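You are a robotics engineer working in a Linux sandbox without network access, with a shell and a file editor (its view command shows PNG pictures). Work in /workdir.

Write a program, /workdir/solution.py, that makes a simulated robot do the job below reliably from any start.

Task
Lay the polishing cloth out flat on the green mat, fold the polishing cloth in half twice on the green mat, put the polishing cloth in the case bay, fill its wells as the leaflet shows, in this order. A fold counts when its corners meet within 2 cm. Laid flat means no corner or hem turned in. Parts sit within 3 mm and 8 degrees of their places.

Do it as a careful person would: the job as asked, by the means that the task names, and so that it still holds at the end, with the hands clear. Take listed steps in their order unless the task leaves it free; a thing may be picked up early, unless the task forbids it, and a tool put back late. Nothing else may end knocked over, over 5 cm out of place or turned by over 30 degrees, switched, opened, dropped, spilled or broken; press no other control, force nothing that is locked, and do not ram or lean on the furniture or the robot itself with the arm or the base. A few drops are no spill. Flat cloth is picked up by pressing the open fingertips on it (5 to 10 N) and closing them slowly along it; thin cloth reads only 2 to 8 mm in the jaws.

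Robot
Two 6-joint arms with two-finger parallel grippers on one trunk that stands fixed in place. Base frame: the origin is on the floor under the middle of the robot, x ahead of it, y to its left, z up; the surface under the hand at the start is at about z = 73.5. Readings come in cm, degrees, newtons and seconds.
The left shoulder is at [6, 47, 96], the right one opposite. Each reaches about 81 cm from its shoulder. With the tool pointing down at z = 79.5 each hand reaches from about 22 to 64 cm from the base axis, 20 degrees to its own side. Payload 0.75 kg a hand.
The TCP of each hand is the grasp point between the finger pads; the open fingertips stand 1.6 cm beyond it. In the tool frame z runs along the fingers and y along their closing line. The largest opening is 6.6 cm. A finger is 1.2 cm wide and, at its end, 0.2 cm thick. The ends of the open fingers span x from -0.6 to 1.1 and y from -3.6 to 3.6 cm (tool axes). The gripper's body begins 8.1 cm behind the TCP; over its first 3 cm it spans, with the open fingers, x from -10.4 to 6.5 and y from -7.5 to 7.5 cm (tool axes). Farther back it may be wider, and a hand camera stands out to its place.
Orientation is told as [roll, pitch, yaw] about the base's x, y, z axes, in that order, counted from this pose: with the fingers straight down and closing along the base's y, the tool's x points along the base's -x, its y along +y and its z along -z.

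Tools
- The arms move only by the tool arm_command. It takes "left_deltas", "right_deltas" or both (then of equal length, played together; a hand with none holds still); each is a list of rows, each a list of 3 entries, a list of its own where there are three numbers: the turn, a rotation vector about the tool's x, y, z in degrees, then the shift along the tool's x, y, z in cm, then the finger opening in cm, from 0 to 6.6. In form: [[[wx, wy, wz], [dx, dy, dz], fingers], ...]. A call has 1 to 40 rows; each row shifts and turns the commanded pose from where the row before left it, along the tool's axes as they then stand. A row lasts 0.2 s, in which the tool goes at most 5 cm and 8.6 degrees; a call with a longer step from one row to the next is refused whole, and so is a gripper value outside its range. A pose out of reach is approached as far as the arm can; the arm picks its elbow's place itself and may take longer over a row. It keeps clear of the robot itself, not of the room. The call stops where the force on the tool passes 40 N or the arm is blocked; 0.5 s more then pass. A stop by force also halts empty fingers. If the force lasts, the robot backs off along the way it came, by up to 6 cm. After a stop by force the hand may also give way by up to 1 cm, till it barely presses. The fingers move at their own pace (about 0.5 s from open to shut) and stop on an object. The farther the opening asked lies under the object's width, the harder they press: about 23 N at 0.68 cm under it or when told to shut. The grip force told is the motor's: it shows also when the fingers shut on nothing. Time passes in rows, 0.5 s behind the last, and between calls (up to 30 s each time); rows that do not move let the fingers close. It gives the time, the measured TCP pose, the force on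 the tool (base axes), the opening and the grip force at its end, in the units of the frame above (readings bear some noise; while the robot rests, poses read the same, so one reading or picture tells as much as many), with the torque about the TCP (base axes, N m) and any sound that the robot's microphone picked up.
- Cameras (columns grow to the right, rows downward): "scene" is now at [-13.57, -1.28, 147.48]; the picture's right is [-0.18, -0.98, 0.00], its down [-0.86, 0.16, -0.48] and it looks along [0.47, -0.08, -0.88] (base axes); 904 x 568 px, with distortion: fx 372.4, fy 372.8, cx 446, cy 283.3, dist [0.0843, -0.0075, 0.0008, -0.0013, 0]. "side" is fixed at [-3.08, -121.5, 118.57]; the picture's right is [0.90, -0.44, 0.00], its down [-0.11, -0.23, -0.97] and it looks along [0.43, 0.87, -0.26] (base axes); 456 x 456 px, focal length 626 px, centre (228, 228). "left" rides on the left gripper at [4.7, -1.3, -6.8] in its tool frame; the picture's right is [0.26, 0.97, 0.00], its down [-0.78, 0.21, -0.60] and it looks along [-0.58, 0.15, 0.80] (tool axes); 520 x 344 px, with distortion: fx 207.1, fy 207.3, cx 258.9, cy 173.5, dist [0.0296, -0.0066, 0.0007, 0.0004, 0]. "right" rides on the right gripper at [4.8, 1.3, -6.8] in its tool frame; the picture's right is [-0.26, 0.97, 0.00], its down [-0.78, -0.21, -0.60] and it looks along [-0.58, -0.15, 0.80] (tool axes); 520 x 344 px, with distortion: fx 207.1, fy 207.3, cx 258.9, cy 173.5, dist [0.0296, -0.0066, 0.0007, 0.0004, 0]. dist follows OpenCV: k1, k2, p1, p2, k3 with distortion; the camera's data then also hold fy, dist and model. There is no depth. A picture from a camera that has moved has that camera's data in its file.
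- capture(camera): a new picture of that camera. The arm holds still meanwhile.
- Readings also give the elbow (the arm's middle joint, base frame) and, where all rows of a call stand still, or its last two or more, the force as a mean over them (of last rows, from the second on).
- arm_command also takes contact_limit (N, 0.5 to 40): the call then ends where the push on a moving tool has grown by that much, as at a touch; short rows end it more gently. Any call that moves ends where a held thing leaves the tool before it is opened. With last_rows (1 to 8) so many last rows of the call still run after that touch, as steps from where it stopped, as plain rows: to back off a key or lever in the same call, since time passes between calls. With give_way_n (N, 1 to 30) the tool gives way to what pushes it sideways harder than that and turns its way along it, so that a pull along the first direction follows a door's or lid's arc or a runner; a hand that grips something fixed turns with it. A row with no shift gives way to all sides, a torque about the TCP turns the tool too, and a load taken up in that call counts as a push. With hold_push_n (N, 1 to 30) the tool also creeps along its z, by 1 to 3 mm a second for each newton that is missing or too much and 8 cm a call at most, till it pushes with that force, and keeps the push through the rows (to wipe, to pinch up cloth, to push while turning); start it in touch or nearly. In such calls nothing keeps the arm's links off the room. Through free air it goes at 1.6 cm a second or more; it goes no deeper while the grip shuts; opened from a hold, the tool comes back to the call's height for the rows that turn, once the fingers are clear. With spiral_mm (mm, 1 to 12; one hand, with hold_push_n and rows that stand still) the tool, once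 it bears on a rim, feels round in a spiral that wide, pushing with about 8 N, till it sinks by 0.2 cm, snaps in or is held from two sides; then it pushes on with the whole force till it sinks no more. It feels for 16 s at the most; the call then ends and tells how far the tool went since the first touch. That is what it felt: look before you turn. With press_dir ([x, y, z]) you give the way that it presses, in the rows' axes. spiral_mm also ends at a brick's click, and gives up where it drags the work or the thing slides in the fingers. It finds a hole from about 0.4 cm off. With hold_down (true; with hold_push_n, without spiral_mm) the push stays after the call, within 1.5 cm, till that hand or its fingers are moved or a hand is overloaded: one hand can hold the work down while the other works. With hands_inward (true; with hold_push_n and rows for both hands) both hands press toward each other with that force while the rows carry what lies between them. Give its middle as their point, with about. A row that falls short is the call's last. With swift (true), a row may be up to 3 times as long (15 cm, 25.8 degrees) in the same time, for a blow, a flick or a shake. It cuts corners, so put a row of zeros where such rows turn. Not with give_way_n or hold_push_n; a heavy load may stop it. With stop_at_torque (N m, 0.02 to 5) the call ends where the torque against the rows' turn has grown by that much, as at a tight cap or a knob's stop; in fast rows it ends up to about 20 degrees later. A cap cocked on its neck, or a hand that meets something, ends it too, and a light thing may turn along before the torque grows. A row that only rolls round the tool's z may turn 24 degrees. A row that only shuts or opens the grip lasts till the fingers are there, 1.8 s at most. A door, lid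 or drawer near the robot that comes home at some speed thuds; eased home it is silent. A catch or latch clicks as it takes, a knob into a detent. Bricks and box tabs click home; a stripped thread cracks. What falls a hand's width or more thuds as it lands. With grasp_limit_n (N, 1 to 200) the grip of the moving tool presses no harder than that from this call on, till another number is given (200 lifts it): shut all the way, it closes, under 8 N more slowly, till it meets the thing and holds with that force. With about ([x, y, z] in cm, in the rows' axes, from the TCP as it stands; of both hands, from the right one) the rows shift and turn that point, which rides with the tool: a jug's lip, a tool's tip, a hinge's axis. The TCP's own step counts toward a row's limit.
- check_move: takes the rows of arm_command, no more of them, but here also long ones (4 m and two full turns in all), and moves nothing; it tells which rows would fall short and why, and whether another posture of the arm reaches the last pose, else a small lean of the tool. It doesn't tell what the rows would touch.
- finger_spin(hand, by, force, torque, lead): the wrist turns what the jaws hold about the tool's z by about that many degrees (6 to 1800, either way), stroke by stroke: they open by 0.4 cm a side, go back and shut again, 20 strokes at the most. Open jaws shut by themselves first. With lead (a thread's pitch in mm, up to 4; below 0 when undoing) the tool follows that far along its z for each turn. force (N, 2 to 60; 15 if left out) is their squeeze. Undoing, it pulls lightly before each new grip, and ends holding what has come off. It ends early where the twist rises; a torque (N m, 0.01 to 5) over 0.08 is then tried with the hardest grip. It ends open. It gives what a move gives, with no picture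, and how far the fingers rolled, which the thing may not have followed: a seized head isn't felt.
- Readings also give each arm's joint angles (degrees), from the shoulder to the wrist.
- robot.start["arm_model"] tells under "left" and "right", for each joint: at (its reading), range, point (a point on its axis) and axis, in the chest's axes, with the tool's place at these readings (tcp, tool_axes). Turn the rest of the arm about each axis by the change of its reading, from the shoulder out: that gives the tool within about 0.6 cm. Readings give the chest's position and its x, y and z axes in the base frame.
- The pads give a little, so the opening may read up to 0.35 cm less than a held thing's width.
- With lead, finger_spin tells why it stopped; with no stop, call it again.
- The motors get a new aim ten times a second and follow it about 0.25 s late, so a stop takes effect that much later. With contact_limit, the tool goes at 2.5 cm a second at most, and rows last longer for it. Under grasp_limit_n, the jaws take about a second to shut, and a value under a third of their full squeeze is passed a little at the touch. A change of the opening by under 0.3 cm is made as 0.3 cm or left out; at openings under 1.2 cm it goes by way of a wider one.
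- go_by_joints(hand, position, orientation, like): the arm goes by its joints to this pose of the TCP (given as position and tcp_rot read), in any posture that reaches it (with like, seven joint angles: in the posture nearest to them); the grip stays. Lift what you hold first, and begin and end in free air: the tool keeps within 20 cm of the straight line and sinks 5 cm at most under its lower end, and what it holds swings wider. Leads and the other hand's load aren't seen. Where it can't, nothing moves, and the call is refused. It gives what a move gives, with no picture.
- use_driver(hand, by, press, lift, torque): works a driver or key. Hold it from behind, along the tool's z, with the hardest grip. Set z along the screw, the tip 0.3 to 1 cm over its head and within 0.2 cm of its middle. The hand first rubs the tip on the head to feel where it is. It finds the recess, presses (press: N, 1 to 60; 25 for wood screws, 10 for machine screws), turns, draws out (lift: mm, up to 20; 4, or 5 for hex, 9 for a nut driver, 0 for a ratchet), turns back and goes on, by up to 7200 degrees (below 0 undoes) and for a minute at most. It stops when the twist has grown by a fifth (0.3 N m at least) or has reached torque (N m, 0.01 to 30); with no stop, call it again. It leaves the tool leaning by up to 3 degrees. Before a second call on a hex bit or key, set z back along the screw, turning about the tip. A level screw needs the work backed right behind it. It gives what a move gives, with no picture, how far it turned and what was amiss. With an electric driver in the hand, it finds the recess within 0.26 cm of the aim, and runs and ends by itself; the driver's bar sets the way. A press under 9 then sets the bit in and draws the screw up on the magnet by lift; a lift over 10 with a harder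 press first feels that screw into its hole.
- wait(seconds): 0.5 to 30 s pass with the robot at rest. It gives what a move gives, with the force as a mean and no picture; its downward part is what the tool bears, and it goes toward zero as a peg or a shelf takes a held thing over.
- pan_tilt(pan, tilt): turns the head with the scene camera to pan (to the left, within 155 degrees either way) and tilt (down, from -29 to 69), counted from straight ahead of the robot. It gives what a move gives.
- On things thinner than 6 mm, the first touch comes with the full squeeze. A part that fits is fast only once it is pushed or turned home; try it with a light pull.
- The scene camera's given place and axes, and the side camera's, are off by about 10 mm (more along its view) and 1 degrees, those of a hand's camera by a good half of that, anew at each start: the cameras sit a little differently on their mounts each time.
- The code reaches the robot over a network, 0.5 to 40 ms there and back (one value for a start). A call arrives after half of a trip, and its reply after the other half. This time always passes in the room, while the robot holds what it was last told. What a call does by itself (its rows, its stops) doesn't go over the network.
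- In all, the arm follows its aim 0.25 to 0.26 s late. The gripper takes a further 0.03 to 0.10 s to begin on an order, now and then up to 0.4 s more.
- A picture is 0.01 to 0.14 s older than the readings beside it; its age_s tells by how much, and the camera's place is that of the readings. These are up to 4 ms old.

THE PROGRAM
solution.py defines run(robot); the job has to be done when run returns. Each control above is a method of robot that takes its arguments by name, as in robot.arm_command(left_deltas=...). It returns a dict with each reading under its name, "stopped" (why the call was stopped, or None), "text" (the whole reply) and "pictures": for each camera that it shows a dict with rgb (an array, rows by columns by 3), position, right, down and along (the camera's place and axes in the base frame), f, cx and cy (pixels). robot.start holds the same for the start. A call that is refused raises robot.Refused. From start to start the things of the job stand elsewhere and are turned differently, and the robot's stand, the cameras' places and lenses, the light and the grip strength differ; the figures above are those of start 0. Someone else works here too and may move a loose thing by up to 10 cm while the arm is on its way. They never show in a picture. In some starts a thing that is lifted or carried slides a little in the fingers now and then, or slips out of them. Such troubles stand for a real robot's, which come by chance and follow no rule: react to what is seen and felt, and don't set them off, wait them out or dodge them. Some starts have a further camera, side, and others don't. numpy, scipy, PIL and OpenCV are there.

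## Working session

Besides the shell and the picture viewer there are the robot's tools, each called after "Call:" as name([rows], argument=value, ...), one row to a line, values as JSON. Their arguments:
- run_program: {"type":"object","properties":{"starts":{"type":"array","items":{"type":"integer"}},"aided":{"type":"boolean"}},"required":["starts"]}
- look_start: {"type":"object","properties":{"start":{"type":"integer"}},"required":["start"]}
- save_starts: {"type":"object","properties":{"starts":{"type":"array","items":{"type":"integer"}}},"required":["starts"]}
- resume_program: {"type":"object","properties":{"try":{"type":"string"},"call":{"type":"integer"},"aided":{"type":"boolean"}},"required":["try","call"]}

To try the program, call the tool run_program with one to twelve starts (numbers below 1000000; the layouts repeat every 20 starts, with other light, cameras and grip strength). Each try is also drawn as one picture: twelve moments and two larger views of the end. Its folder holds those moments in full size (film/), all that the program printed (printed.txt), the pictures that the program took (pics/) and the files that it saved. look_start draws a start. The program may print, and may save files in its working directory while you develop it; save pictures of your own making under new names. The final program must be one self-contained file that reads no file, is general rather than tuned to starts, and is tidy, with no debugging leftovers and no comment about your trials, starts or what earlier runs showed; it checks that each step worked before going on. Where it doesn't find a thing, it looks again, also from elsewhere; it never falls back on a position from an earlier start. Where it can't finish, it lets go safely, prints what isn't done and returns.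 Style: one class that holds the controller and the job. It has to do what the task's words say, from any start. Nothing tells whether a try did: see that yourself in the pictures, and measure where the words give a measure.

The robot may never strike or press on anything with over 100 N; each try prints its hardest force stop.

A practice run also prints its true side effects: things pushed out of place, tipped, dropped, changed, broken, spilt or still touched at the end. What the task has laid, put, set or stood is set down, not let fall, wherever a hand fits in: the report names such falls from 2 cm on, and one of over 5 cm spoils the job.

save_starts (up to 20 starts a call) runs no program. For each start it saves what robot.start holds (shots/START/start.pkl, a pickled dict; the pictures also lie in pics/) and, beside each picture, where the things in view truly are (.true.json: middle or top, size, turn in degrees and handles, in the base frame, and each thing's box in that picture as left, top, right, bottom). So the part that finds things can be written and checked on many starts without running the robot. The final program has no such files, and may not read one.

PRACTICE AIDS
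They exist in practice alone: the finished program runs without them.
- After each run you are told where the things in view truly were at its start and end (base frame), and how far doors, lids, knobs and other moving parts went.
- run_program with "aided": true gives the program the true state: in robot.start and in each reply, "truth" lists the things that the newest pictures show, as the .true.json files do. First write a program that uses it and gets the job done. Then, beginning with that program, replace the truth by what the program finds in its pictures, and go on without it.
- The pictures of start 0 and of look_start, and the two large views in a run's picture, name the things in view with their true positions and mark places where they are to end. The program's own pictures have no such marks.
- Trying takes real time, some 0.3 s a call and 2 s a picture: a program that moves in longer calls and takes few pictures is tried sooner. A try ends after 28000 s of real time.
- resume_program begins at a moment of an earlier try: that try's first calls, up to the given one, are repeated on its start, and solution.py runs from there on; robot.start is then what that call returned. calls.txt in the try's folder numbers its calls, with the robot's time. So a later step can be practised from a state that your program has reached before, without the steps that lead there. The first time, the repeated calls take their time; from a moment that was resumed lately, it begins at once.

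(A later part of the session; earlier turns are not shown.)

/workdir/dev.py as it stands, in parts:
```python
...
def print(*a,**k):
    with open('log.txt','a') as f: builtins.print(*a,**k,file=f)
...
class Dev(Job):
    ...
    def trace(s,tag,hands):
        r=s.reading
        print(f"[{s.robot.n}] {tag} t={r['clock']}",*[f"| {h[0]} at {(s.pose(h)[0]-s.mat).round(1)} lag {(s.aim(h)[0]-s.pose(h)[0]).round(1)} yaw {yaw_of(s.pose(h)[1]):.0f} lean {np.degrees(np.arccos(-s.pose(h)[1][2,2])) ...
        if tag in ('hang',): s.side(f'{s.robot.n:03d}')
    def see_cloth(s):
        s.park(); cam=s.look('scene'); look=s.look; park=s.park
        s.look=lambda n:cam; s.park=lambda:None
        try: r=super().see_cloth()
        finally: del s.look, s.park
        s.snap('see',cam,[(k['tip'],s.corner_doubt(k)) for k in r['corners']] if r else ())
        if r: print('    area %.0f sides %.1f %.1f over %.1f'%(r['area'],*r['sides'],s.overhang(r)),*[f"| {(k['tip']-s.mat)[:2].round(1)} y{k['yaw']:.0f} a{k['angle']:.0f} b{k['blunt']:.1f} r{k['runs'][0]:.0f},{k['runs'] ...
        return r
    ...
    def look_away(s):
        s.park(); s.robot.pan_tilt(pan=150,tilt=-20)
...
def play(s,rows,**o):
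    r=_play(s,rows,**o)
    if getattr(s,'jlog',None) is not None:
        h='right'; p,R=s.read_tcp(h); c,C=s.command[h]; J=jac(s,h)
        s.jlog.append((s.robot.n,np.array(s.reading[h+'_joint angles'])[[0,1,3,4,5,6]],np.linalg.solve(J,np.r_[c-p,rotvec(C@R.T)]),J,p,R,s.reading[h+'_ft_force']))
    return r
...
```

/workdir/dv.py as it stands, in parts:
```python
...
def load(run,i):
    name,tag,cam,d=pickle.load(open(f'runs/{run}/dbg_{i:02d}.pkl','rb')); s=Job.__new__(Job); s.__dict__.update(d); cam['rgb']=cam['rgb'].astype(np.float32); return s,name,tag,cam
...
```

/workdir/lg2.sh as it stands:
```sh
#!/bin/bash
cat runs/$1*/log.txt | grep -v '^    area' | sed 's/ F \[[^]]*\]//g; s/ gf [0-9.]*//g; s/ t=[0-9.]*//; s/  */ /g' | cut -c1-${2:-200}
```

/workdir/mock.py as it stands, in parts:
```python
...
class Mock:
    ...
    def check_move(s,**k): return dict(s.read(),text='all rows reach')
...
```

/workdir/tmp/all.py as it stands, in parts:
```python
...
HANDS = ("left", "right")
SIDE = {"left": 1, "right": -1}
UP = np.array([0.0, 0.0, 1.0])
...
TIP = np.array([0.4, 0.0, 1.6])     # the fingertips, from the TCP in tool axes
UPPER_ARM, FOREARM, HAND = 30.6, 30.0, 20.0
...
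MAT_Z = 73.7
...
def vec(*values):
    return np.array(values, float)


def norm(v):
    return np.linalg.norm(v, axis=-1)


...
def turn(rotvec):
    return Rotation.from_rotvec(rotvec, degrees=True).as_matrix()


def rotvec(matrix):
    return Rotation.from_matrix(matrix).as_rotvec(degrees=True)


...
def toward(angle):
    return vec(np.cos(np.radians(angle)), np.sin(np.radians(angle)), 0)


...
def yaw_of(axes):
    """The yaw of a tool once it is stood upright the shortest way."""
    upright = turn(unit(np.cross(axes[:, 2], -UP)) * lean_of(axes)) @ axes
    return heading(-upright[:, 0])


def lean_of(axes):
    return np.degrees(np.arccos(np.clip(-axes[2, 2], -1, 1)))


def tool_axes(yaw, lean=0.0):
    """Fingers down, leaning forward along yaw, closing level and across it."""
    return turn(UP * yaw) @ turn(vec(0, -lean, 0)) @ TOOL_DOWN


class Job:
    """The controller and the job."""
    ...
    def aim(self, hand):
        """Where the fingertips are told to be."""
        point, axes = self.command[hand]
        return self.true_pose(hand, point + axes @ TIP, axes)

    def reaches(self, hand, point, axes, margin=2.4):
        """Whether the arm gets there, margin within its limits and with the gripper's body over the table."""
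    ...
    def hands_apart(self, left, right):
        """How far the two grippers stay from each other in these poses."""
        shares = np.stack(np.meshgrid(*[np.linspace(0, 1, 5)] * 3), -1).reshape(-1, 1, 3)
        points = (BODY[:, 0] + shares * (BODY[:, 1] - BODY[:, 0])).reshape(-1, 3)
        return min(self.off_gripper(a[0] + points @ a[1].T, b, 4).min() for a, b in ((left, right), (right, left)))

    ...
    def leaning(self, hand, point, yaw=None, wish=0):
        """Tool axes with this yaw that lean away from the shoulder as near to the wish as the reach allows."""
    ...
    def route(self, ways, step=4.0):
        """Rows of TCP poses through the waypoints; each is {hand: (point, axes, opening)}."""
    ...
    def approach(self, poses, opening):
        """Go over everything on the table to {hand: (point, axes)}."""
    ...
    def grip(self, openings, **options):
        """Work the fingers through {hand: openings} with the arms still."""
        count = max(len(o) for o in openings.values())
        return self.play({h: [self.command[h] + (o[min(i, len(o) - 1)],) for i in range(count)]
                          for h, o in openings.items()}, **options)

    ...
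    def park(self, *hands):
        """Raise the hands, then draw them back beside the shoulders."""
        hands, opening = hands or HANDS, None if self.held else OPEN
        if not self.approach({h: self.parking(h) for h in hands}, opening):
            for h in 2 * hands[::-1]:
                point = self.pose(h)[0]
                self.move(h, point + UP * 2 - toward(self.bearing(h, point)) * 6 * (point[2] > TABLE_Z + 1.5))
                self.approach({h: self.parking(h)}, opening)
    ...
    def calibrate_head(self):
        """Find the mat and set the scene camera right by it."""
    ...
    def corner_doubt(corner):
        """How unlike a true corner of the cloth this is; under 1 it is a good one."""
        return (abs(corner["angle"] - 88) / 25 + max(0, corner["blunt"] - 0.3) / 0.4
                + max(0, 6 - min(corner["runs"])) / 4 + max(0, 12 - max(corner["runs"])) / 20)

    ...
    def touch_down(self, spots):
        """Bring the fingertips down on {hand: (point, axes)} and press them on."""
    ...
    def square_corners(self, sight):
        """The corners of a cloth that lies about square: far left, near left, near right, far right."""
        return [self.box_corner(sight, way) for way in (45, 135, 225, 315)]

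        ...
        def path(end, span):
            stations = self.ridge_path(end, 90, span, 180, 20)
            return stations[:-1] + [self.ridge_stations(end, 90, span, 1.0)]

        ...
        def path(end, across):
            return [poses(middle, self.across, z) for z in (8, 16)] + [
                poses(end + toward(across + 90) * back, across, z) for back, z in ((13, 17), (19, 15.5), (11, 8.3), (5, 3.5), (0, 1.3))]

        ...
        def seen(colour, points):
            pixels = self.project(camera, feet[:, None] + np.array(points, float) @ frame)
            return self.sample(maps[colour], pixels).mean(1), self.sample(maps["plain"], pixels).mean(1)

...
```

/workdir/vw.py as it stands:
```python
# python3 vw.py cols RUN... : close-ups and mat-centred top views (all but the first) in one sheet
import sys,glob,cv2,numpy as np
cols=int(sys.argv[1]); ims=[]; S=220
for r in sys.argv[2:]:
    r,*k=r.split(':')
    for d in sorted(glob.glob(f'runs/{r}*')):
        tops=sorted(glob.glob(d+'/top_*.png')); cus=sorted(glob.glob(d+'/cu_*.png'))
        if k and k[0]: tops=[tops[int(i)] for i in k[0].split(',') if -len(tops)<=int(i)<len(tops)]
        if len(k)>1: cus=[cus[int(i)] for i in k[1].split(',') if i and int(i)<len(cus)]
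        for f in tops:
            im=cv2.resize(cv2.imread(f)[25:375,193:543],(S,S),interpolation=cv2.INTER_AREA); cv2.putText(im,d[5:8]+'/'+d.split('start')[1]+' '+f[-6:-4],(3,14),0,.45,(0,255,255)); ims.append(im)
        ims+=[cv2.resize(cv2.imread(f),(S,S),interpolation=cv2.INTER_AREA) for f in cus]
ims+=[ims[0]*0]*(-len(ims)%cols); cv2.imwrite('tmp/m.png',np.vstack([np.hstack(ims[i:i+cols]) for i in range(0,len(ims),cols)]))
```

```bash
cd /workdir; cat > solution.py <<'EOF'
import sys; sys.path.insert(0,'/workdir')
from dev import *
from dev import print
import traceback
def run(robot):
    s=Dev(robot)
    try:
        s.park(); rng=np.random.default_rng(0); out=[]
        def tcp(p,a): return p-a@TIP,a
        def delta(a,b): return [rotvec(a[1].T@b[1]).tolist(),(a[1].T@(b[0]-a[0])).tolist(),4.0]
        while len(out)<260:
            pl=vec(rng.uniform(44,53),rng.uniform(-3,13),74); across=rng.uniform(-5,45) if rng.random()<.5 else 0
            al=turn(toward(across)*rng.uniform(-30,10)*(rng.random()<.4))@tool_axes(across,rng.uniform(0,28)*(rng.random()<.7))
            back=rng.random()<.3
            ar=turn(toward(across)*rng.uniform(-10,30)*(rng.random()<.4))@(tool_axes(across+180-rng.uniform(0,40),-rng.uniform(0,28)) if back else tool_axes(across+rng.uniform(0,45)*(rng.random()<.6),rng.uniform(10,46)))
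            gaps=np.arange(22,7,-0.5); prs=[pl-toward(across)*g for g in gaps]
            if not(s.reaches('left',pl,al) and s.reaches('right',prs[0],ar) and s.reaches('right',prs[-6],ar)): continue
            L=[s.command['left'],tcp(pl+UP*8,s.leaning('left',pl+UP*8,across-20) if s.leaning('left',pl+UP*8,across-20) is not None else al)]+[tcp(pl,al)]*(len(gaps)+1)
            R=[s.command['right']]+[tcp(vec(32,-25,88),tool_axes(yaw_of(ar)%360/2 if back else 20))]+[tcp(prs[0]+vec(0,-10,3),ar)]+[tcp(p,ar) for p in prs]
            try: r=robot.check_move(left_deltas=[delta(a,b) for a,b in zip(L,L[1:])],right_deltas=[delta(a,b) for a,b in zip(R,R[1:])])
            except robot.Refused as e: print('refused',e); continue
            out.append((pl,al,ar,across,back,r['text']))
            if len(out)<4: print(r['text'][:700])
        pickle.dump(out,open('arm.pkl','wb'))
        s.calibrate_head()
        s.approach({h:(vec(45,22*SIDE[h],78),tool_axes(-20*SIDE[h])) for h in HANDS},4)
        s.touch_down({h:(vec(45,22*SIDE[h],73.7),tool_axes(-20*SIDE[h])) for h in ('left',)}); s.trace('down',HANDS)
        s.play(s.route([{'left':(None,None,None),'right':(vec(45,-12,78),tool_axes(20),None)},{'right':(vec(45,-12,68),tool_axes(20),None)}],0.7)); s.trace('stop',HANDS)
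        s.grip({'left':[4,4]}); s.trace('after',HANDS)
        s.play(s.route([{h:(s.aim(h)[0]+UP*8,s.aim(h)[1],None) for h in HANDS}])); s.trace('up',HANDS)
    except Exception: print(traceback.format_exc())
    finally: s.held=None; s.look_away()
EOF
grep -h -B3 -A3 "STOP" runs/093_start400/log.txt runs/093_start408/log.txt runs/093_start404/log.txt | grep -v SNAP | sed 's/ gf [0-9.]*//g; s/ t=[0-9.]*//; s/  */ /g; s/; the comm.*//; s/array//g' | cut -c1-240
```

```text
[17] draw out [-8.44 24.15 0.1 ]
[30] miss [([-0.12, 0.16])]
[30] down off [([ 0.12, -0.16, 0.01])] | l at [-7.3 24.1 -0.2] lag [ 0.3 0.6 -0.8] yaw 13 lean 0 F [-13.6, 3.7, 18.7] op 4.66
 [31] STOP stopped in row 1 (left hand): the force on the tool passed its limit at 40 N (the readings are from after the stop)
[33] pinch | l at [-7.4 24.5 1.9] lag [-0. -0.2 0.5] yaw 14 lean 1 F [8.8, -2.5, -5.2] op 0.19
[34] dragged | l at [-11.7 -10.1 0.5] lag [-1.3 -1.3 -0.2] yaw 82 lean 5 F [-10.3, 21.3, 10.1] op 0.19
--
R flat False a816 lnrf [29.5 29.5 29. 27.5] diag [39.7 41.9] z [0.5 0.1 0.3 1.4] top 2.3 over 0.5 #2
R pull
[82] miss [([-0.17, 0.05]), ([ 0.03, -0.08])]
 [83] STOP stopped in row 3 (right hand): the force on the tool passed its limit at 40 N (the readings are from after the stop)
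[83] slid 3.6,11/1.9,16 | l at [ 9.7 13.9 0.4] lag [ 0. 0.5 -1.4] yaw -35 lean 2 F [-7.0, 5.1, 2.6] op 0.0 | r at [ 11.4 -11.5 0.1] lag [0. 0. 0.] yaw 36 lean 15 F [13.3, 8.7, -0.5] op 0.0
 area 818 sides 29.7 30.0 over 0.5 | [10.7 14.9] y-139 a89 b0.2 r31,27 d0.1 | [-19. 15.7] y-44 a91 b0.3 r30,31 d0.1 | [-17. -13.7] y49 a98 b0.2 r30,30 d0.4 | [ 11.4 -11.9] y154 a64 b0.0 r1,30 d2.3
--
[128] hem (np.float64(1.6), np.float64(-1.0))
[141] miss [([-0.17, 0.2 ]), ([0.16, 0.05])]
[141] down off [([ 0.17, -0.2 , 0.07]), ([-0.16, -0.05, 0.02])] | l at [ 1.2 16.4 0.1] lag [-0.4 0.7 -1.5] yaw 47 lean 1 F [-3.6, 1.6, 14.9] op 4.7 | r at [ 0.7 -11.3 0. ] lag [-0.2 0.1 -1.1] yaw 137 lean 6 F [-18.8, -17.5, 13.4] op 4.48
 [142] STOP stopped in row 1 (left hand): the force on the tool passed its limit at 40 N (the readings are from after the stop)
[144] pinch | l at [ 0.6 16.7 1.4] lag [ 0.4 -0.1 1.2] yaw 47 lean 1 F [5.1, -4.1, -4.5] op 0.08 | r at [ 0.8 -11.2 2.8] lag [ 0.1 -0.1 -0.2] yaw 137 lean 6 F [16.9, 16.5, -5.4] op 0.17
[156] hang 29.4 way -1 | l at [-15.2 17.3 33.1] lag [ 1.2 1.6 -0.1] yaw 43 lean 26 F [7.4, -16.7, 3.3] op 0.08 | r at [-15.1 -12.3 34. ] lag [ 1.1 -1.6 -1. ] yaw 136 lean 26 F [7.9, 18.9, 4.1] op 0.14
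[158] laid | l at [10.1 16.8 0.9] lag [ 0.4 0.8 -0.4] yaw 45 lean 14 F [4.9, -4.5, 1.0] op 0.08 | r at [ 10.4 -11.5 2.6] lag [ 0.1 -1. -2.1] yaw 135 lean 23 F [3.4, 5.0, 2.5] op 0.14
--
[188] edge 29.23
[197] miss [([-0.01, 0.1 ]), ([ 0.06, -0.01])]
[197] down off [([ 0.01, -0.1 , 0.07]), ([-0.06, 0.01, 0.05])] | l at [-2.5 16.6 0.2] lag [-0.5 0.3 -1.4] yaw -100 lean 1 F [-6.9, 4.0, 13.3] op 4.84 | r at [ -2.5 -10.7 0.2] lag [-0.6 -0.1 -2.9] yaw 80 lean 1 F [-8.2, -7.8, 15.2] op 4.73
 [199] STOP stopped in row 7 (left hand): the held thing left the tool
[200] pinch | l at [-3.1 16.7 1.5] lag [0. 0. 0.] yaw -100 lean 2 F [-2.8, 1.5, 0.2] op 0.03 | r at [ -2.5 -10.7 2.8] lag [ 0.1 -0. -0.1] yaw 80 lean 1 F [4.5, 3.8, 0.0] op 0.22
[200] strip at [-16.6 3. 0. ] cost 26
[211] laid | l at [-16.3 19.4 1.2] lag [-0.3 -0.3 -0.2] yaw -90 lean 1 F [-5.1, 6.4, 2.5] op 0.03 | r at [-16.5 -13.6 1.5] lag [-0.1 0.5 -0.5] yaw 90 lean 0 F [-5.6, -8.5, 3.3] op 0.22
```

Call:
run_program(starts=[0], aided=true)

```text
start 0: the program ran to its end; ended at 37 s after 277 calls; force stops 1, the hardest at 42 N; side effects: none; picture: runs/094_start0/film.png
truly, at the start (base frame, cm): polishing cloth middle [51.6, 38.3, 74.9], its own corners [[55.9, 45.3, 72.0], [48.5, 39.7, 73.6], [42.5, 30.1, 73.6], [62.6, 35.6, 73.6]], 27% lying open; green mat top [51.0, 6.0, 73.7], turned -90.0 degrees; case bay top [56.5, -25.0, 73.9], turned -90.0 degrees; lens spray middle [32.7, -27.9, 77.9], turned 76.0 degrees; dust blower middle [41.3, -27.2, 77.9], turned -83.0 degrees; swab tube middle [33.1, -17.2, 77.3], turned -169.0 degrees; dusting brush middle [42.0, -33.4, 77.1], turned -109.0 degrees; grease pot middle [41.3, -20.6, 75.3], turned 159.0 degrees; colour filter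 middle [36.6, -38.0, 75.1], turned -121.0 degrees; colour filter middle [49.2, -49.6, 75.1], turned 172.0 degrees; optics care case middle [56.5, -30.0, 74.7], turned -90.0 degrees; narrow copper plate middle [37.0, -49.5, 74.9], turned -90.0 degrees; wide copper plate middle [37.0, -54.5, 74.9], turned -90.0 degrees; plate rest middle [37.0, -58.5, 74.1], turned 0.0 degrees; wide copper plate middle [37.0, -61.3, 74.9], turned -90.0 degrees; lower cell frame middle [47.0, -60.0, 74.1], turned -90.0 degrees
truly, at the end (base frame, cm): polishing cloth middle [51.6, 38.3, 74.9], its own corners [[55.9, 45.3, 72.0], [48.5, 39.7, 73.6], [42.5, 30.1, 73.6], [62.6, 35.6, 73.6]], 27% lying open; green mat top [51.0, 6.0, 73.7], turned -90.0 degrees; case bay top [56.4, -25.0, 73.9], turned -90.0 degrees; lens spray middle [32.7, -27.9, 77.9], turned 76.0 degrees; dust blower middle [41.3, -27.2, 77.9], turned -83.0 degrees; swab tube middle [33.1, -17.2, 77.3], turned -169.0 degrees; dusting brush middle [42.0, -33.4, 77.1], turned -109.0 degrees; grease pot middle [41.3, -20.6, 75.3], turned 159.0 degrees; colour filter middle [36.6, -38.0, 75.1], turned -121.0 degrees; colour filter middle [49.2, -49.6, 75.1], turned 172.0 degrees; narrow copper plate middle [37.0, -49.5, 74.9], turned -90.0 degrees; wide copper plate middle [37.0, -54.5, 74.9], turned -90.0 degrees; plate rest middle [37.0, -58.5, 74.1], turned 0.0 degrees; wide copper plate middle [37.0, -61.3, 74.9], turned -90.0 degrees; narrow copper plate middle [37.0, -66.7, 74.9], turned -90.0 degrees; lower cell frame middle [47.0, -60.0, 74.1], turned -90.0 degrees
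```

```bash
cd /workdir; cat runs/094_start0/log.txt | cut -c1-330 | tail -14; cat > tmp/a.py <<'EOF'
import sys; sys.path.insert(0,'/workdir')
from dev import *
from builtins import print
import re,collections
D=pickle.load(open('/workdir/runs/094_start0/arm.pkl','rb'))
print(collections.Counter(re.sub(r'[0-9.]+','#',d[-1])[:170] for d in D).most_common(4))
EOF
python3 tmp/a.py
```

```text
right hand would fall short: row 3, 4, 5, 6, 7, 8, 9, 10, 11, 12, 13, 14, 15, 16, 17, 18, 19, 20, 21, 22, 23, 24, 25, 26, 27, 28, 29, 30, 31, 32 (row 3: the arm would meet the robot's body; short by 10.2 cm and 0.0 degrees; another posture of the arm reaches the last pose)
right hand would fall short: row 24, 25, 26, 27, 28, 29, 30, 31, 32 (row 24: the arm would meet the other arm; short by 0.6 cm and 0.0 degrees; another posture of the arm reaches the last pose)
right hand would fall short: row 2, 3, 4, 5, 6, 7, 8, 9, 10, 11, 12, 13, 14, 15, 16, 17, 18, 19, 20, 21, 22, 23, 24, 25, 26, 27, 28, 29, 30, 31, 32 (row 2: the arm would meet the robot's body; short by 2.6 cm and 4.0 degrees; another posture of the arm reaches the last pose)
[12] down t=23.3 | l at [-8.5 15.5  0.2] lag [ 0.1  0.  -1.1] yaw -20 lean 0 F [-14.6, 9.5, 20.0] op 3.94 gf 0.0 | r at [ -8.  -28.4   4.7] lag [-0.4 -0.  -0.4] yaw 20 lean 1 F [2.0, 0.0, 2.8] op 4.0 gf 0.1
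  [13] STOP stopped in row 27 (right hand): the force on the tool passed its limit at 42 N (the readings are from after the stop); the commanded pose is now the measured on
[13] stop t=29.3 | l at [-8.5 15.6  0.2] lag [ 0.1  0.  -1.1] yaw -20 lean 1 F [2.5, -1.6, 2.9] op 3.98 gf 0.1 | r at [ -8.2 -18.5  -0.1] lag [0. 0. 0.] yaw 20 lean 0 F [-3.2, -2.9, 2.3] op 3.98 gf 0.0
[14] after t=30.2 | l at [-8.5 15.6  0.3] lag [ 0.1  0.  -1.1] yaw -20 lean 1 F [-0.9, 1.6, 3.7] op 3.98 gf 0.0 | r at [ -8.2 -18.5  -0.1] lag [ 0.  0. -0.] yaw 20 lean 0 F [-2.7, -2.5, 1.1] op 3.98 gf 0.0
[15] up t=31.2 | l at [-8.9 15.9  7.3] lag [ 0.5 -0.3 -0.1] yaw -20 lean 2 F [-0.1, 0.8, -4.6] op 4.0 gf 0.1 | r at [ -8.6 -18.8   6.7] lag [0.4 0.3 1.2] yaw 20 lean 1 F [-1.1, 0.2, -4.5] op 4.0 gf 0.3
[("right hand would fall short: row #, #, #, #, #, #, #, #, #, #, #, #, #, #, #, #, #, #, #, #, #, #, #, #, #, #, #, #, #, #, # (row #: the arm would meet the robot's body; ", 55), ("right hand would fall short: row #, #, #, #, #, #, #, #, #, #, #, #, #, #, #, #, #, #, #, #, #, #, #, #, #, #, #, #, #, # (row #: the arm would meet the robot's body; sho", 35), ('every row is in reach', 25), ('right hand would fall short: row #, #, #, #, #, # (row #: the arm would meet the other arm; short by # cm and # degrees; another posture of the arm reaches the last pose)', 7)]
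```

```bash
cd /workdir; cat > tmp/a.py <<'EOF'
import sys; sys.path.insert(0,'/workdir')
from dev import *
from builtins import print
import re,collections
D=pickle.load(open('/workdir/runs/094_start0/arm.pkl','rb'))
class R: start=pickle.load(open('/workdir/shots/0/start.pkl','rb')); Refused=Exception
s=Dev(R); rows=[]; gaps=np.arange(22,7,-0.5); cnt=collections.Counter()
for pl,al,ar,across,back,t in D:
    m=re.search(r'\(row (\d+): ([^;]*); short by ([0-9.]+)',t)
    cnt[(back,m and m.group(2),m and min(int(m.group(1)),4))]+=1
    if m and 'other arm' in t and int(m.group(1))>3 and t.count('would fall')==1:
        g=gaps[int(m.group(1))-3]+float(m.group(3))*.7
        pr=pl-toward(across)*g
        def seg(h,p,a):
            w=p-a@TIP-HAND*a[:,2]; return w
        wl,wr=seg('left',pl,al),seg('right',pr,ar)
        f=np.linspace(0,1,21)[:,None]; A=pl-al@TIP+(wl-pl+al@TIP)*f; B=pr-ar@TIP+(wr-pr+ar@TIP)*f; d=norm(A[:,None]-B[None]); 
        rows.append((g,s.hands_apart((pl,al),(pr,ar)),norm(wl-wr),d[8:,8:].min(),lean_of(al),lean_of(ar),yaw_of(ar)-across,back))
print(cnt)
rows=np.array(rows); print(len(rows)); print('gap apart wrists axes leanL leanR skew back'); print(rows[np.argsort(rows[:,1])][::3].round(1))
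EOF
python3 tmp/a.py; cat runs/0[89]*/log.txt | grep '\] pinch' | grep -o 'op [0-9.]*' | awk '{printf "%.2f\n", $2}' | sort | uniq -c | head -16 | tr '\n' ' '
```

```text
Counter({(False, "the arm would meet the robot's body", 2): 78, (False, 'the arm would meet the other arm', 4): 69, (False, "the arm would meet the robot's body", 3): 31, (True, "the arm would meet the robot's body", 3): 29, (False, None, None): 16, (True, "the arm would meet the robot's body", 2): 16, (True, 'the arm would meet the other arm', 4): 10, (True, None, None): 9, (True, 'joint 6 at its end (1 is at the shoulder)', 2): 2})
79
gap apart wrists axes leanL leanR skew back
[[  11.9    0.    14.5   12.5   16.5   24.    33.5    0. ]
 [  16.7    0.    12.6   11.8   26.3   16.3   34.4    0. ]
 [  15.7    0.    16.9   14.6   26.    30.4   29.4    0. ]
 [   9.     0.    17.2   12.3   21.9   16.4   -0.     0. ]
 [  15.     0.    14.8   14.4   14.8   14.4    0.     0. ]
 [  10.3    0.    15.9   12.6    0.    19.8   -1.7    0. ]
 [   9.1    0.    13.5   10.8    5.9   18.    39.8    0. ]
 [  15.     0.     7.4    6.9   27.9    7.1  173.2    1. ]
 [  13.8    0.    15.4   14.2    9.2   20.1   31.     0. ]
 [  10.8    0.     6.4    6.4   14.9    1.1 -188.2    1. ]
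 [  15.9    0.    16.3   14.7   23.8   23.8   16.9    0. ]
 [  11.9    0.    17.3   12.8   27.7   32.6   43.7    0. ]
 [   9.3    0.    16.1   12.1   10.    29.3   25.8    0. ]
 [  12.4    0.    16.9   13.7   20.8   33.8    8.1    0. ]
 [  12.6    0.    16.2   13.7   23.3   24.4    1.1    0. ]
 [  18.     0.    15.6   14.4   26.2   24.    30.6    0. ]
 [  12.     0.    15.9   13.2    6.5   22.2   23.3    0. ]
 [  19.5    0.    14.5   13.9   24.7   10.7    0.     0. ]
 [  10.5    0.    16.    12.8    8.7   13.4   18.     0. ]
 [  16.     0.    15.2   14.7   16.    18.8   -1.5    0. ]
 [  14.5    0.    16.3   13.9   30.6   26.6    1.6    0. ]
 [  17.8    0.    14.8   14.4   18.6   10.4    0.     0. ]
 [  14.9    0.    15.4   14.2   20.7   22.5   14.5    0. ]
 [  15.4    0.    16.    14.6   21.6   23.5   14.9    0. ]
 [   9.9    0.    13.6   11.3   11.    22.7   33.5    0. ]
 [  17.2    0.    16.2   14.7   26.5   23.6    0.     0. ]
 [  10.3    0.    11.    10.1   15.5   19.8   43.8    0. ]]
     59 0.00       2 0.03       3 0.07       4 0.08       1 0.09       3 0.10       3 0.11       3 0.12       4 0.13      13 0.14      10 0.15      10 0.16      28 0.17      11 0.18      10 0.19      24 0.20 
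```

```bash
cd /workdir; python3 vw.py 7 093_start414:10,11,12,13,14,15,16,17,18,19 093_start425:1,2,3,4,5,6,7,8,9,10,11,12,13,14 093_start404:9,10,11,12; sed -n '/R square? False/,$p' runs/093_start414/log.txt | grep -E "hem |hang|STOP|TEXT|draw out|pinch" | sed 's/ gf [0-9.]*//g; s/ t=[0-9.]*//; s/ F \[[^]]*\]//g; s/ lag \[[^]]*\]//g; s/  */ /g; s/; the comm.*//; s/np.float64//g' | cut -c1-150 | head -30
```

```text
R fold1 top-lower left [-4. -2.7 1.9] right [17.8 4.3 1.2] hem [-8.5 6.2 0.9] sides [18.4 22.5] #10
[337] hem ((8.7), (-1.0))
[337] draw out [ -5. -10.24 0.1 ]
[351] pinch | l at [-5.4 -9.3 1.4] yaw -80 lean 1 op 0.14
[357] hem ((8.0), (1.0))
 [371] STOP stopped in row 1 (left hand): the force on the tool passed its limit at 40 N (the readings are from after the stop) (hand on the other arm
 [372] TEXT right hand out of reach, approached as far as the arm can: row 9 (row 9: joint 2 at its end (1 is at the shoulder); short by 0.5 cm and 0.
[373] pinch | l at [-8.8 7.7 1.8] yaw -102 lean 1 op 0.22 | r at [-11.2 -8.3 8.4] yaw 85 lean 7 op 0.34
 [374] TEXT right hand out of reach, approached as far as the arm can: row 2 (row 2: the arm is stretched; short by 1.0 cm and 0.0 degrees)
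 [375] TEXT right hand out of reach, approached as far as the arm can: row 1 (row 1: the arm is stretched; short by 0.7 cm and 1.0 degrees)
 [376] TEXT right hand out of reach, approached as far as the arm can: row 1 (row 1: the arm is stretched; short by 0.7 cm and 1.0 degrees)
 [378] TEXT right hand out of reach, approached as far as the arm can: row 1 (row 1: the arm is stretched; short by 0.8 cm and 0.0 degrees)
 [379] TEXT right hand out of reach, approached as far as the arm can: row 1 (row 1: the arm is stretched; short by 2.2 cm and 0.0 degrees)
[388] hem ((7.8), (-1.0))
[388] draw out [-17.68 2.7 0.1 ]
[403] pinch | l at [-17. 1.7 2.5] yaw -13 lean 1 op 0.34
[409] hem ((7.6), (-1.0))
 [410] TEXT right hand out of reach, approached as far as the arm can: row 12 (row 12: the arm is stretched; short by 0.7 cm and 0.0 degrees)
[425] pinch | l at [1.2 7.5 1.9] yaw 50 lean 1 op 0.17 | r at [-12. -11.2 10.3] yaw 57 lean 0 op 0.0
[439] pinch | r at [-11.8 -11.2 10.5] yaw 58 lean 0 op 0.0
 [440] TEXT right hand out of reach, approached as far as the arm can: row 2 (row 2: the arm is stretched; short by 1.0 cm and 0.0 degrees)
 [442] TEXT right hand out of reach, approached as far as the arm can: row 2 (row 2: the arm is stretched; short by 3.1 cm and 0.0 degrees)
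[453] pinch | r at [-11.5 -11.1 11.6] yaw 98 lean 3 op 0.0
 [454] TEXT right hand out of reach, approached as far as the arm can: row 2 (row 2: the arm is stretched; short by 1.0 cm and 0.0 degrees)
 [456] TEXT right hand out of reach, approached as far as the arm can: row 1 (row 1: the arm is stretched; short by 2.2 cm and 0.0 degrees)
[467] pinch | r at [-11.8 -10.3 11.9] yaw 18 lean 2 op 0.0
 [471] TEXT right hand out of reach, approached as far as the arm can: row 2 (row 2: the arm is stretched; short by 4.1 cm and 2.0 degrees)
 [476] TEXT right hand out of reach, approached as far as the arm can: row 3 (row 3: joint 5 at its end (1 is at the shoulder); short by 2.4 cm and 0.
[480] hem ((9.7), (-1.0))
[480] draw out [-14.63 -3.03 0.1 ]
```

View /workdir/tmp/m.png

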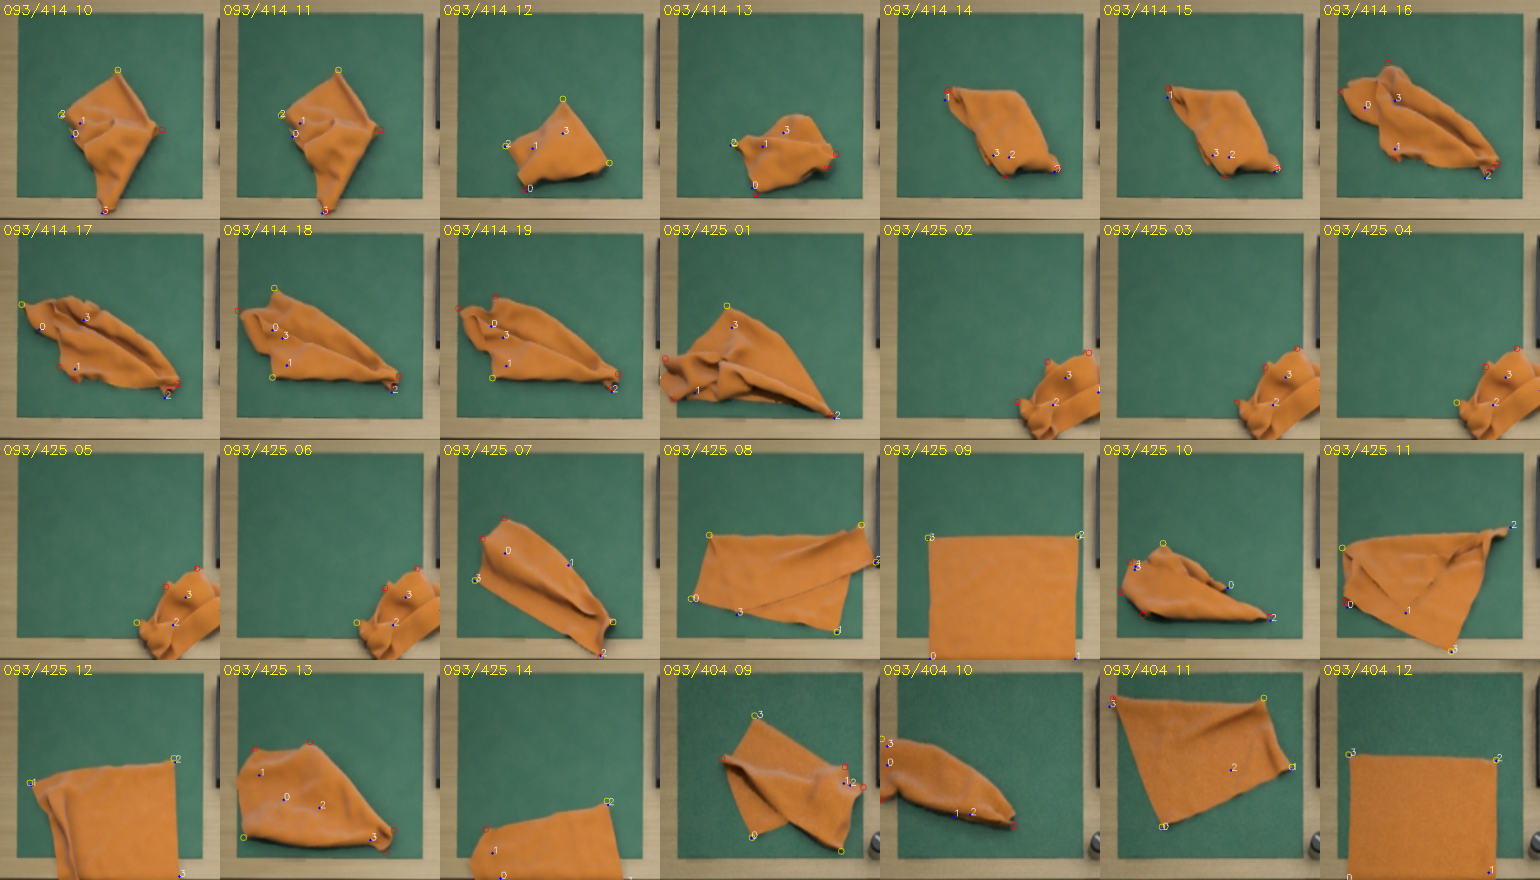

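```bash
cd /workdir; cat > tmp/b.py <<'EOF'
import sys; sys.path.insert(0,'/workdir')
from dev import *
from builtins import print
class R: start=pickle.load(open('/workdir/shots/0/start.pkl','rb')); Refused=Exception
s=Dev(R); rows=[]; seen=set()
for f in sorted(glob.glob('/workdir/runs/0[789]*/snap_*.pkl')):
    try: tag,cam,mat,ax,c,t=pickle.load(open(f,'rb'))
    except Exception: continue
    if c is None or t['lies_open']<0.93: continue
    key=tuple(c.round(1).ravel())
    if key in seen: continue
    seen.add(key); s.mat,s.mat_axes=mat,ax; cam=dict(cam,rgb=cam['rgb'].astype(np.float32)); s.look=lambda n:cam; s.park=lambda:None
    sight=Job.see_cloth(s)
    if sight['area']<835: continue
    for k in s.square_corners(sight):
        i=norm((c-k['tip'])[:,:2]).argmin(); inside=(c[i]-k['tip'])@toward(k['yaw'])
        rows.append((inside,c[i,2]-MAT_Z,k['blunt'],k['angle'],min(k['runs']),s.corner_doubt(k),sight['area'],t['lies_open'],k['tip'][0]>mat[0],f.split('/')[3]+':'+f[-6:-4]))
rows.sort(key=lambda r:-r[0]); print(len(rows))
for r in rows[:16]: print('in %.1f z %.1f blunt %.2f ang %.0f run %.0f doubt %.1f area %.0f open %.2f far %d %s'%r)
print()
for r in sorted([r for r in rows if r[0]<1.3],key=lambda r:-r[2])[:10]: print('in %.1f z %.1f blunt %.2f ang %.0f run %.0f doubt %.1f area %.0f open %.2f far %d %s'%r)
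A=np.array([r[6:8] for r in rows]); 
for lo in range(835,890,10): m=(A[:,0]>=lo)&(A[:,0]<lo+10); print(lo,m.sum()//4,A[m,1].min() if m.any() else 0,A[m,1].max() if m.any() else 0,end=' | ')
EOF
python3 tmp/b.py
```

```text
144
in 4.2 z 0.1 blunt 4.00 ang 90 run 0 doubt 11.4 area 845 open 0.93 far 0 079_start114:06
in 3.1 z 1.7 blunt 0.65 ang 93 run 29 doubt 1.0 area 845 open 0.93 far 1 079_start114:06
in 2.8 z 0.1 blunt 0.38 ang 88 run 32 doubt 0.2 area 842 open 0.94 far 1 081_start328:03
in 2.0 z 0.1 blunt 0.24 ang 113 run 4 doubt 1.4 area 885 open 1.00 far 1 093_start438:08
in 2.0 z 0.1 blunt 0.19 ang 112 run 5 doubt 1.3 area 883 open 1.00 far 1 093_start438:07
in 1.8 z 0.1 blunt 0.18 ang 127 run 4 doubt 2.0 area 866 open 0.99 far 1 093_start438:06
in 1.8 z 0.1 blunt 0.29 ang 113 run 4 doubt 1.7 area 839 open 0.96 far 1 081_start370:03
in 1.2 z 1.0 blunt 0.66 ang 63 run 4 doubt 2.3 area 870 open 0.99 far 1 093_start430:03
in 1.0 z 0.7 blunt 0.63 ang 73 run 5 doubt 1.6 area 853 open 0.98 far 1 081_start370:04
in 1.0 z 0.7 blunt 0.62 ang 69 run 5 doubt 1.9 area 870 open 1.00 far 1 093_start430:04
in 1.0 z 1.4 blunt 0.21 ang 111 run 6 doubt 1.0 area 874 open 0.96 far 1 079_start104:08
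in 0.9 z 0.8 blunt 0.42 ang 93 run 10 doubt 0.5 area 871 open 0.98 far 1 077_start102:11
in 0.9 z 1.1 blunt 0.39 ang 89 run 30 doubt 0.3 area 874 open 0.96 far 1 079_start104:08
in 0.8 z 0.1 blunt 0.83 ang 89 run 1 doubt 2.7 area 853 open 0.98 far 1 081_start370:04
in 0.8 z 0.7 blunt 0.40 ang 84 run 27 doubt 0.4 area 870 open 0.99 far 1 093_start430:03
in 0.7 z 0.3 blunt 0.48 ang 83 run 32 doubt 0.6 area 858 open 0.98 far 1 079_start114:04

in 0.8 z 0.1 blunt 0.83 ang 89 run 1 doubt 2.7 area 853 open 0.98 far 1 081_start370:04
in 0.7 z 0.2 blunt 0.72 ang 75 run 7 doubt 1.6 area 868 open 0.99 far 1 081_start307:03
in 0.7 z 0.1 blunt 0.67 ang 78 run 7 doubt 1.3 area 873 open 0.99 far 1 093_start404:03
in 0.7 z 0.2 blunt 0.66 ang 81 run 8 doubt 1.2 area 875 open 1.00 far 1 093_start402:03
in 1.2 z 1.0 blunt 0.66 ang 63 run 4 doubt 2.3 area 870 open 0.99 far 1 093_start430:03
in 0.5 z 0.2 blunt 0.64 ang 77 run 14 doubt 1.3 area 867 open 1.00 far 1 093_start427:03
in 0.1 z 0.2 blunt 0.64 ang 90 run 32 doubt 0.9 area 876 open 0.99 far 1 093_start427:04
in 1.0 z 0.7 blunt 0.63 ang 73 run 5 doubt 1.6 area 853 open 0.98 far 1 081_start370:04
in 1.0 z 0.7 blunt 0.62 ang 69 run 5 doubt 1.9 area 870 open 1.00 far 1 093_start430:04
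in 0.7 z 0.2 blunt 0.61 ang 80 run 13 doubt 1.1 area 868 open 0.99 far 1 093_start400:03
835 4 0.94 0.97 | 845 4 0.93 0.98 | 855 6 0.96 0.98 | 865 14 0.96 1.0 | 875 8 0.98 1.0 | 885 0 0 0 | 
```

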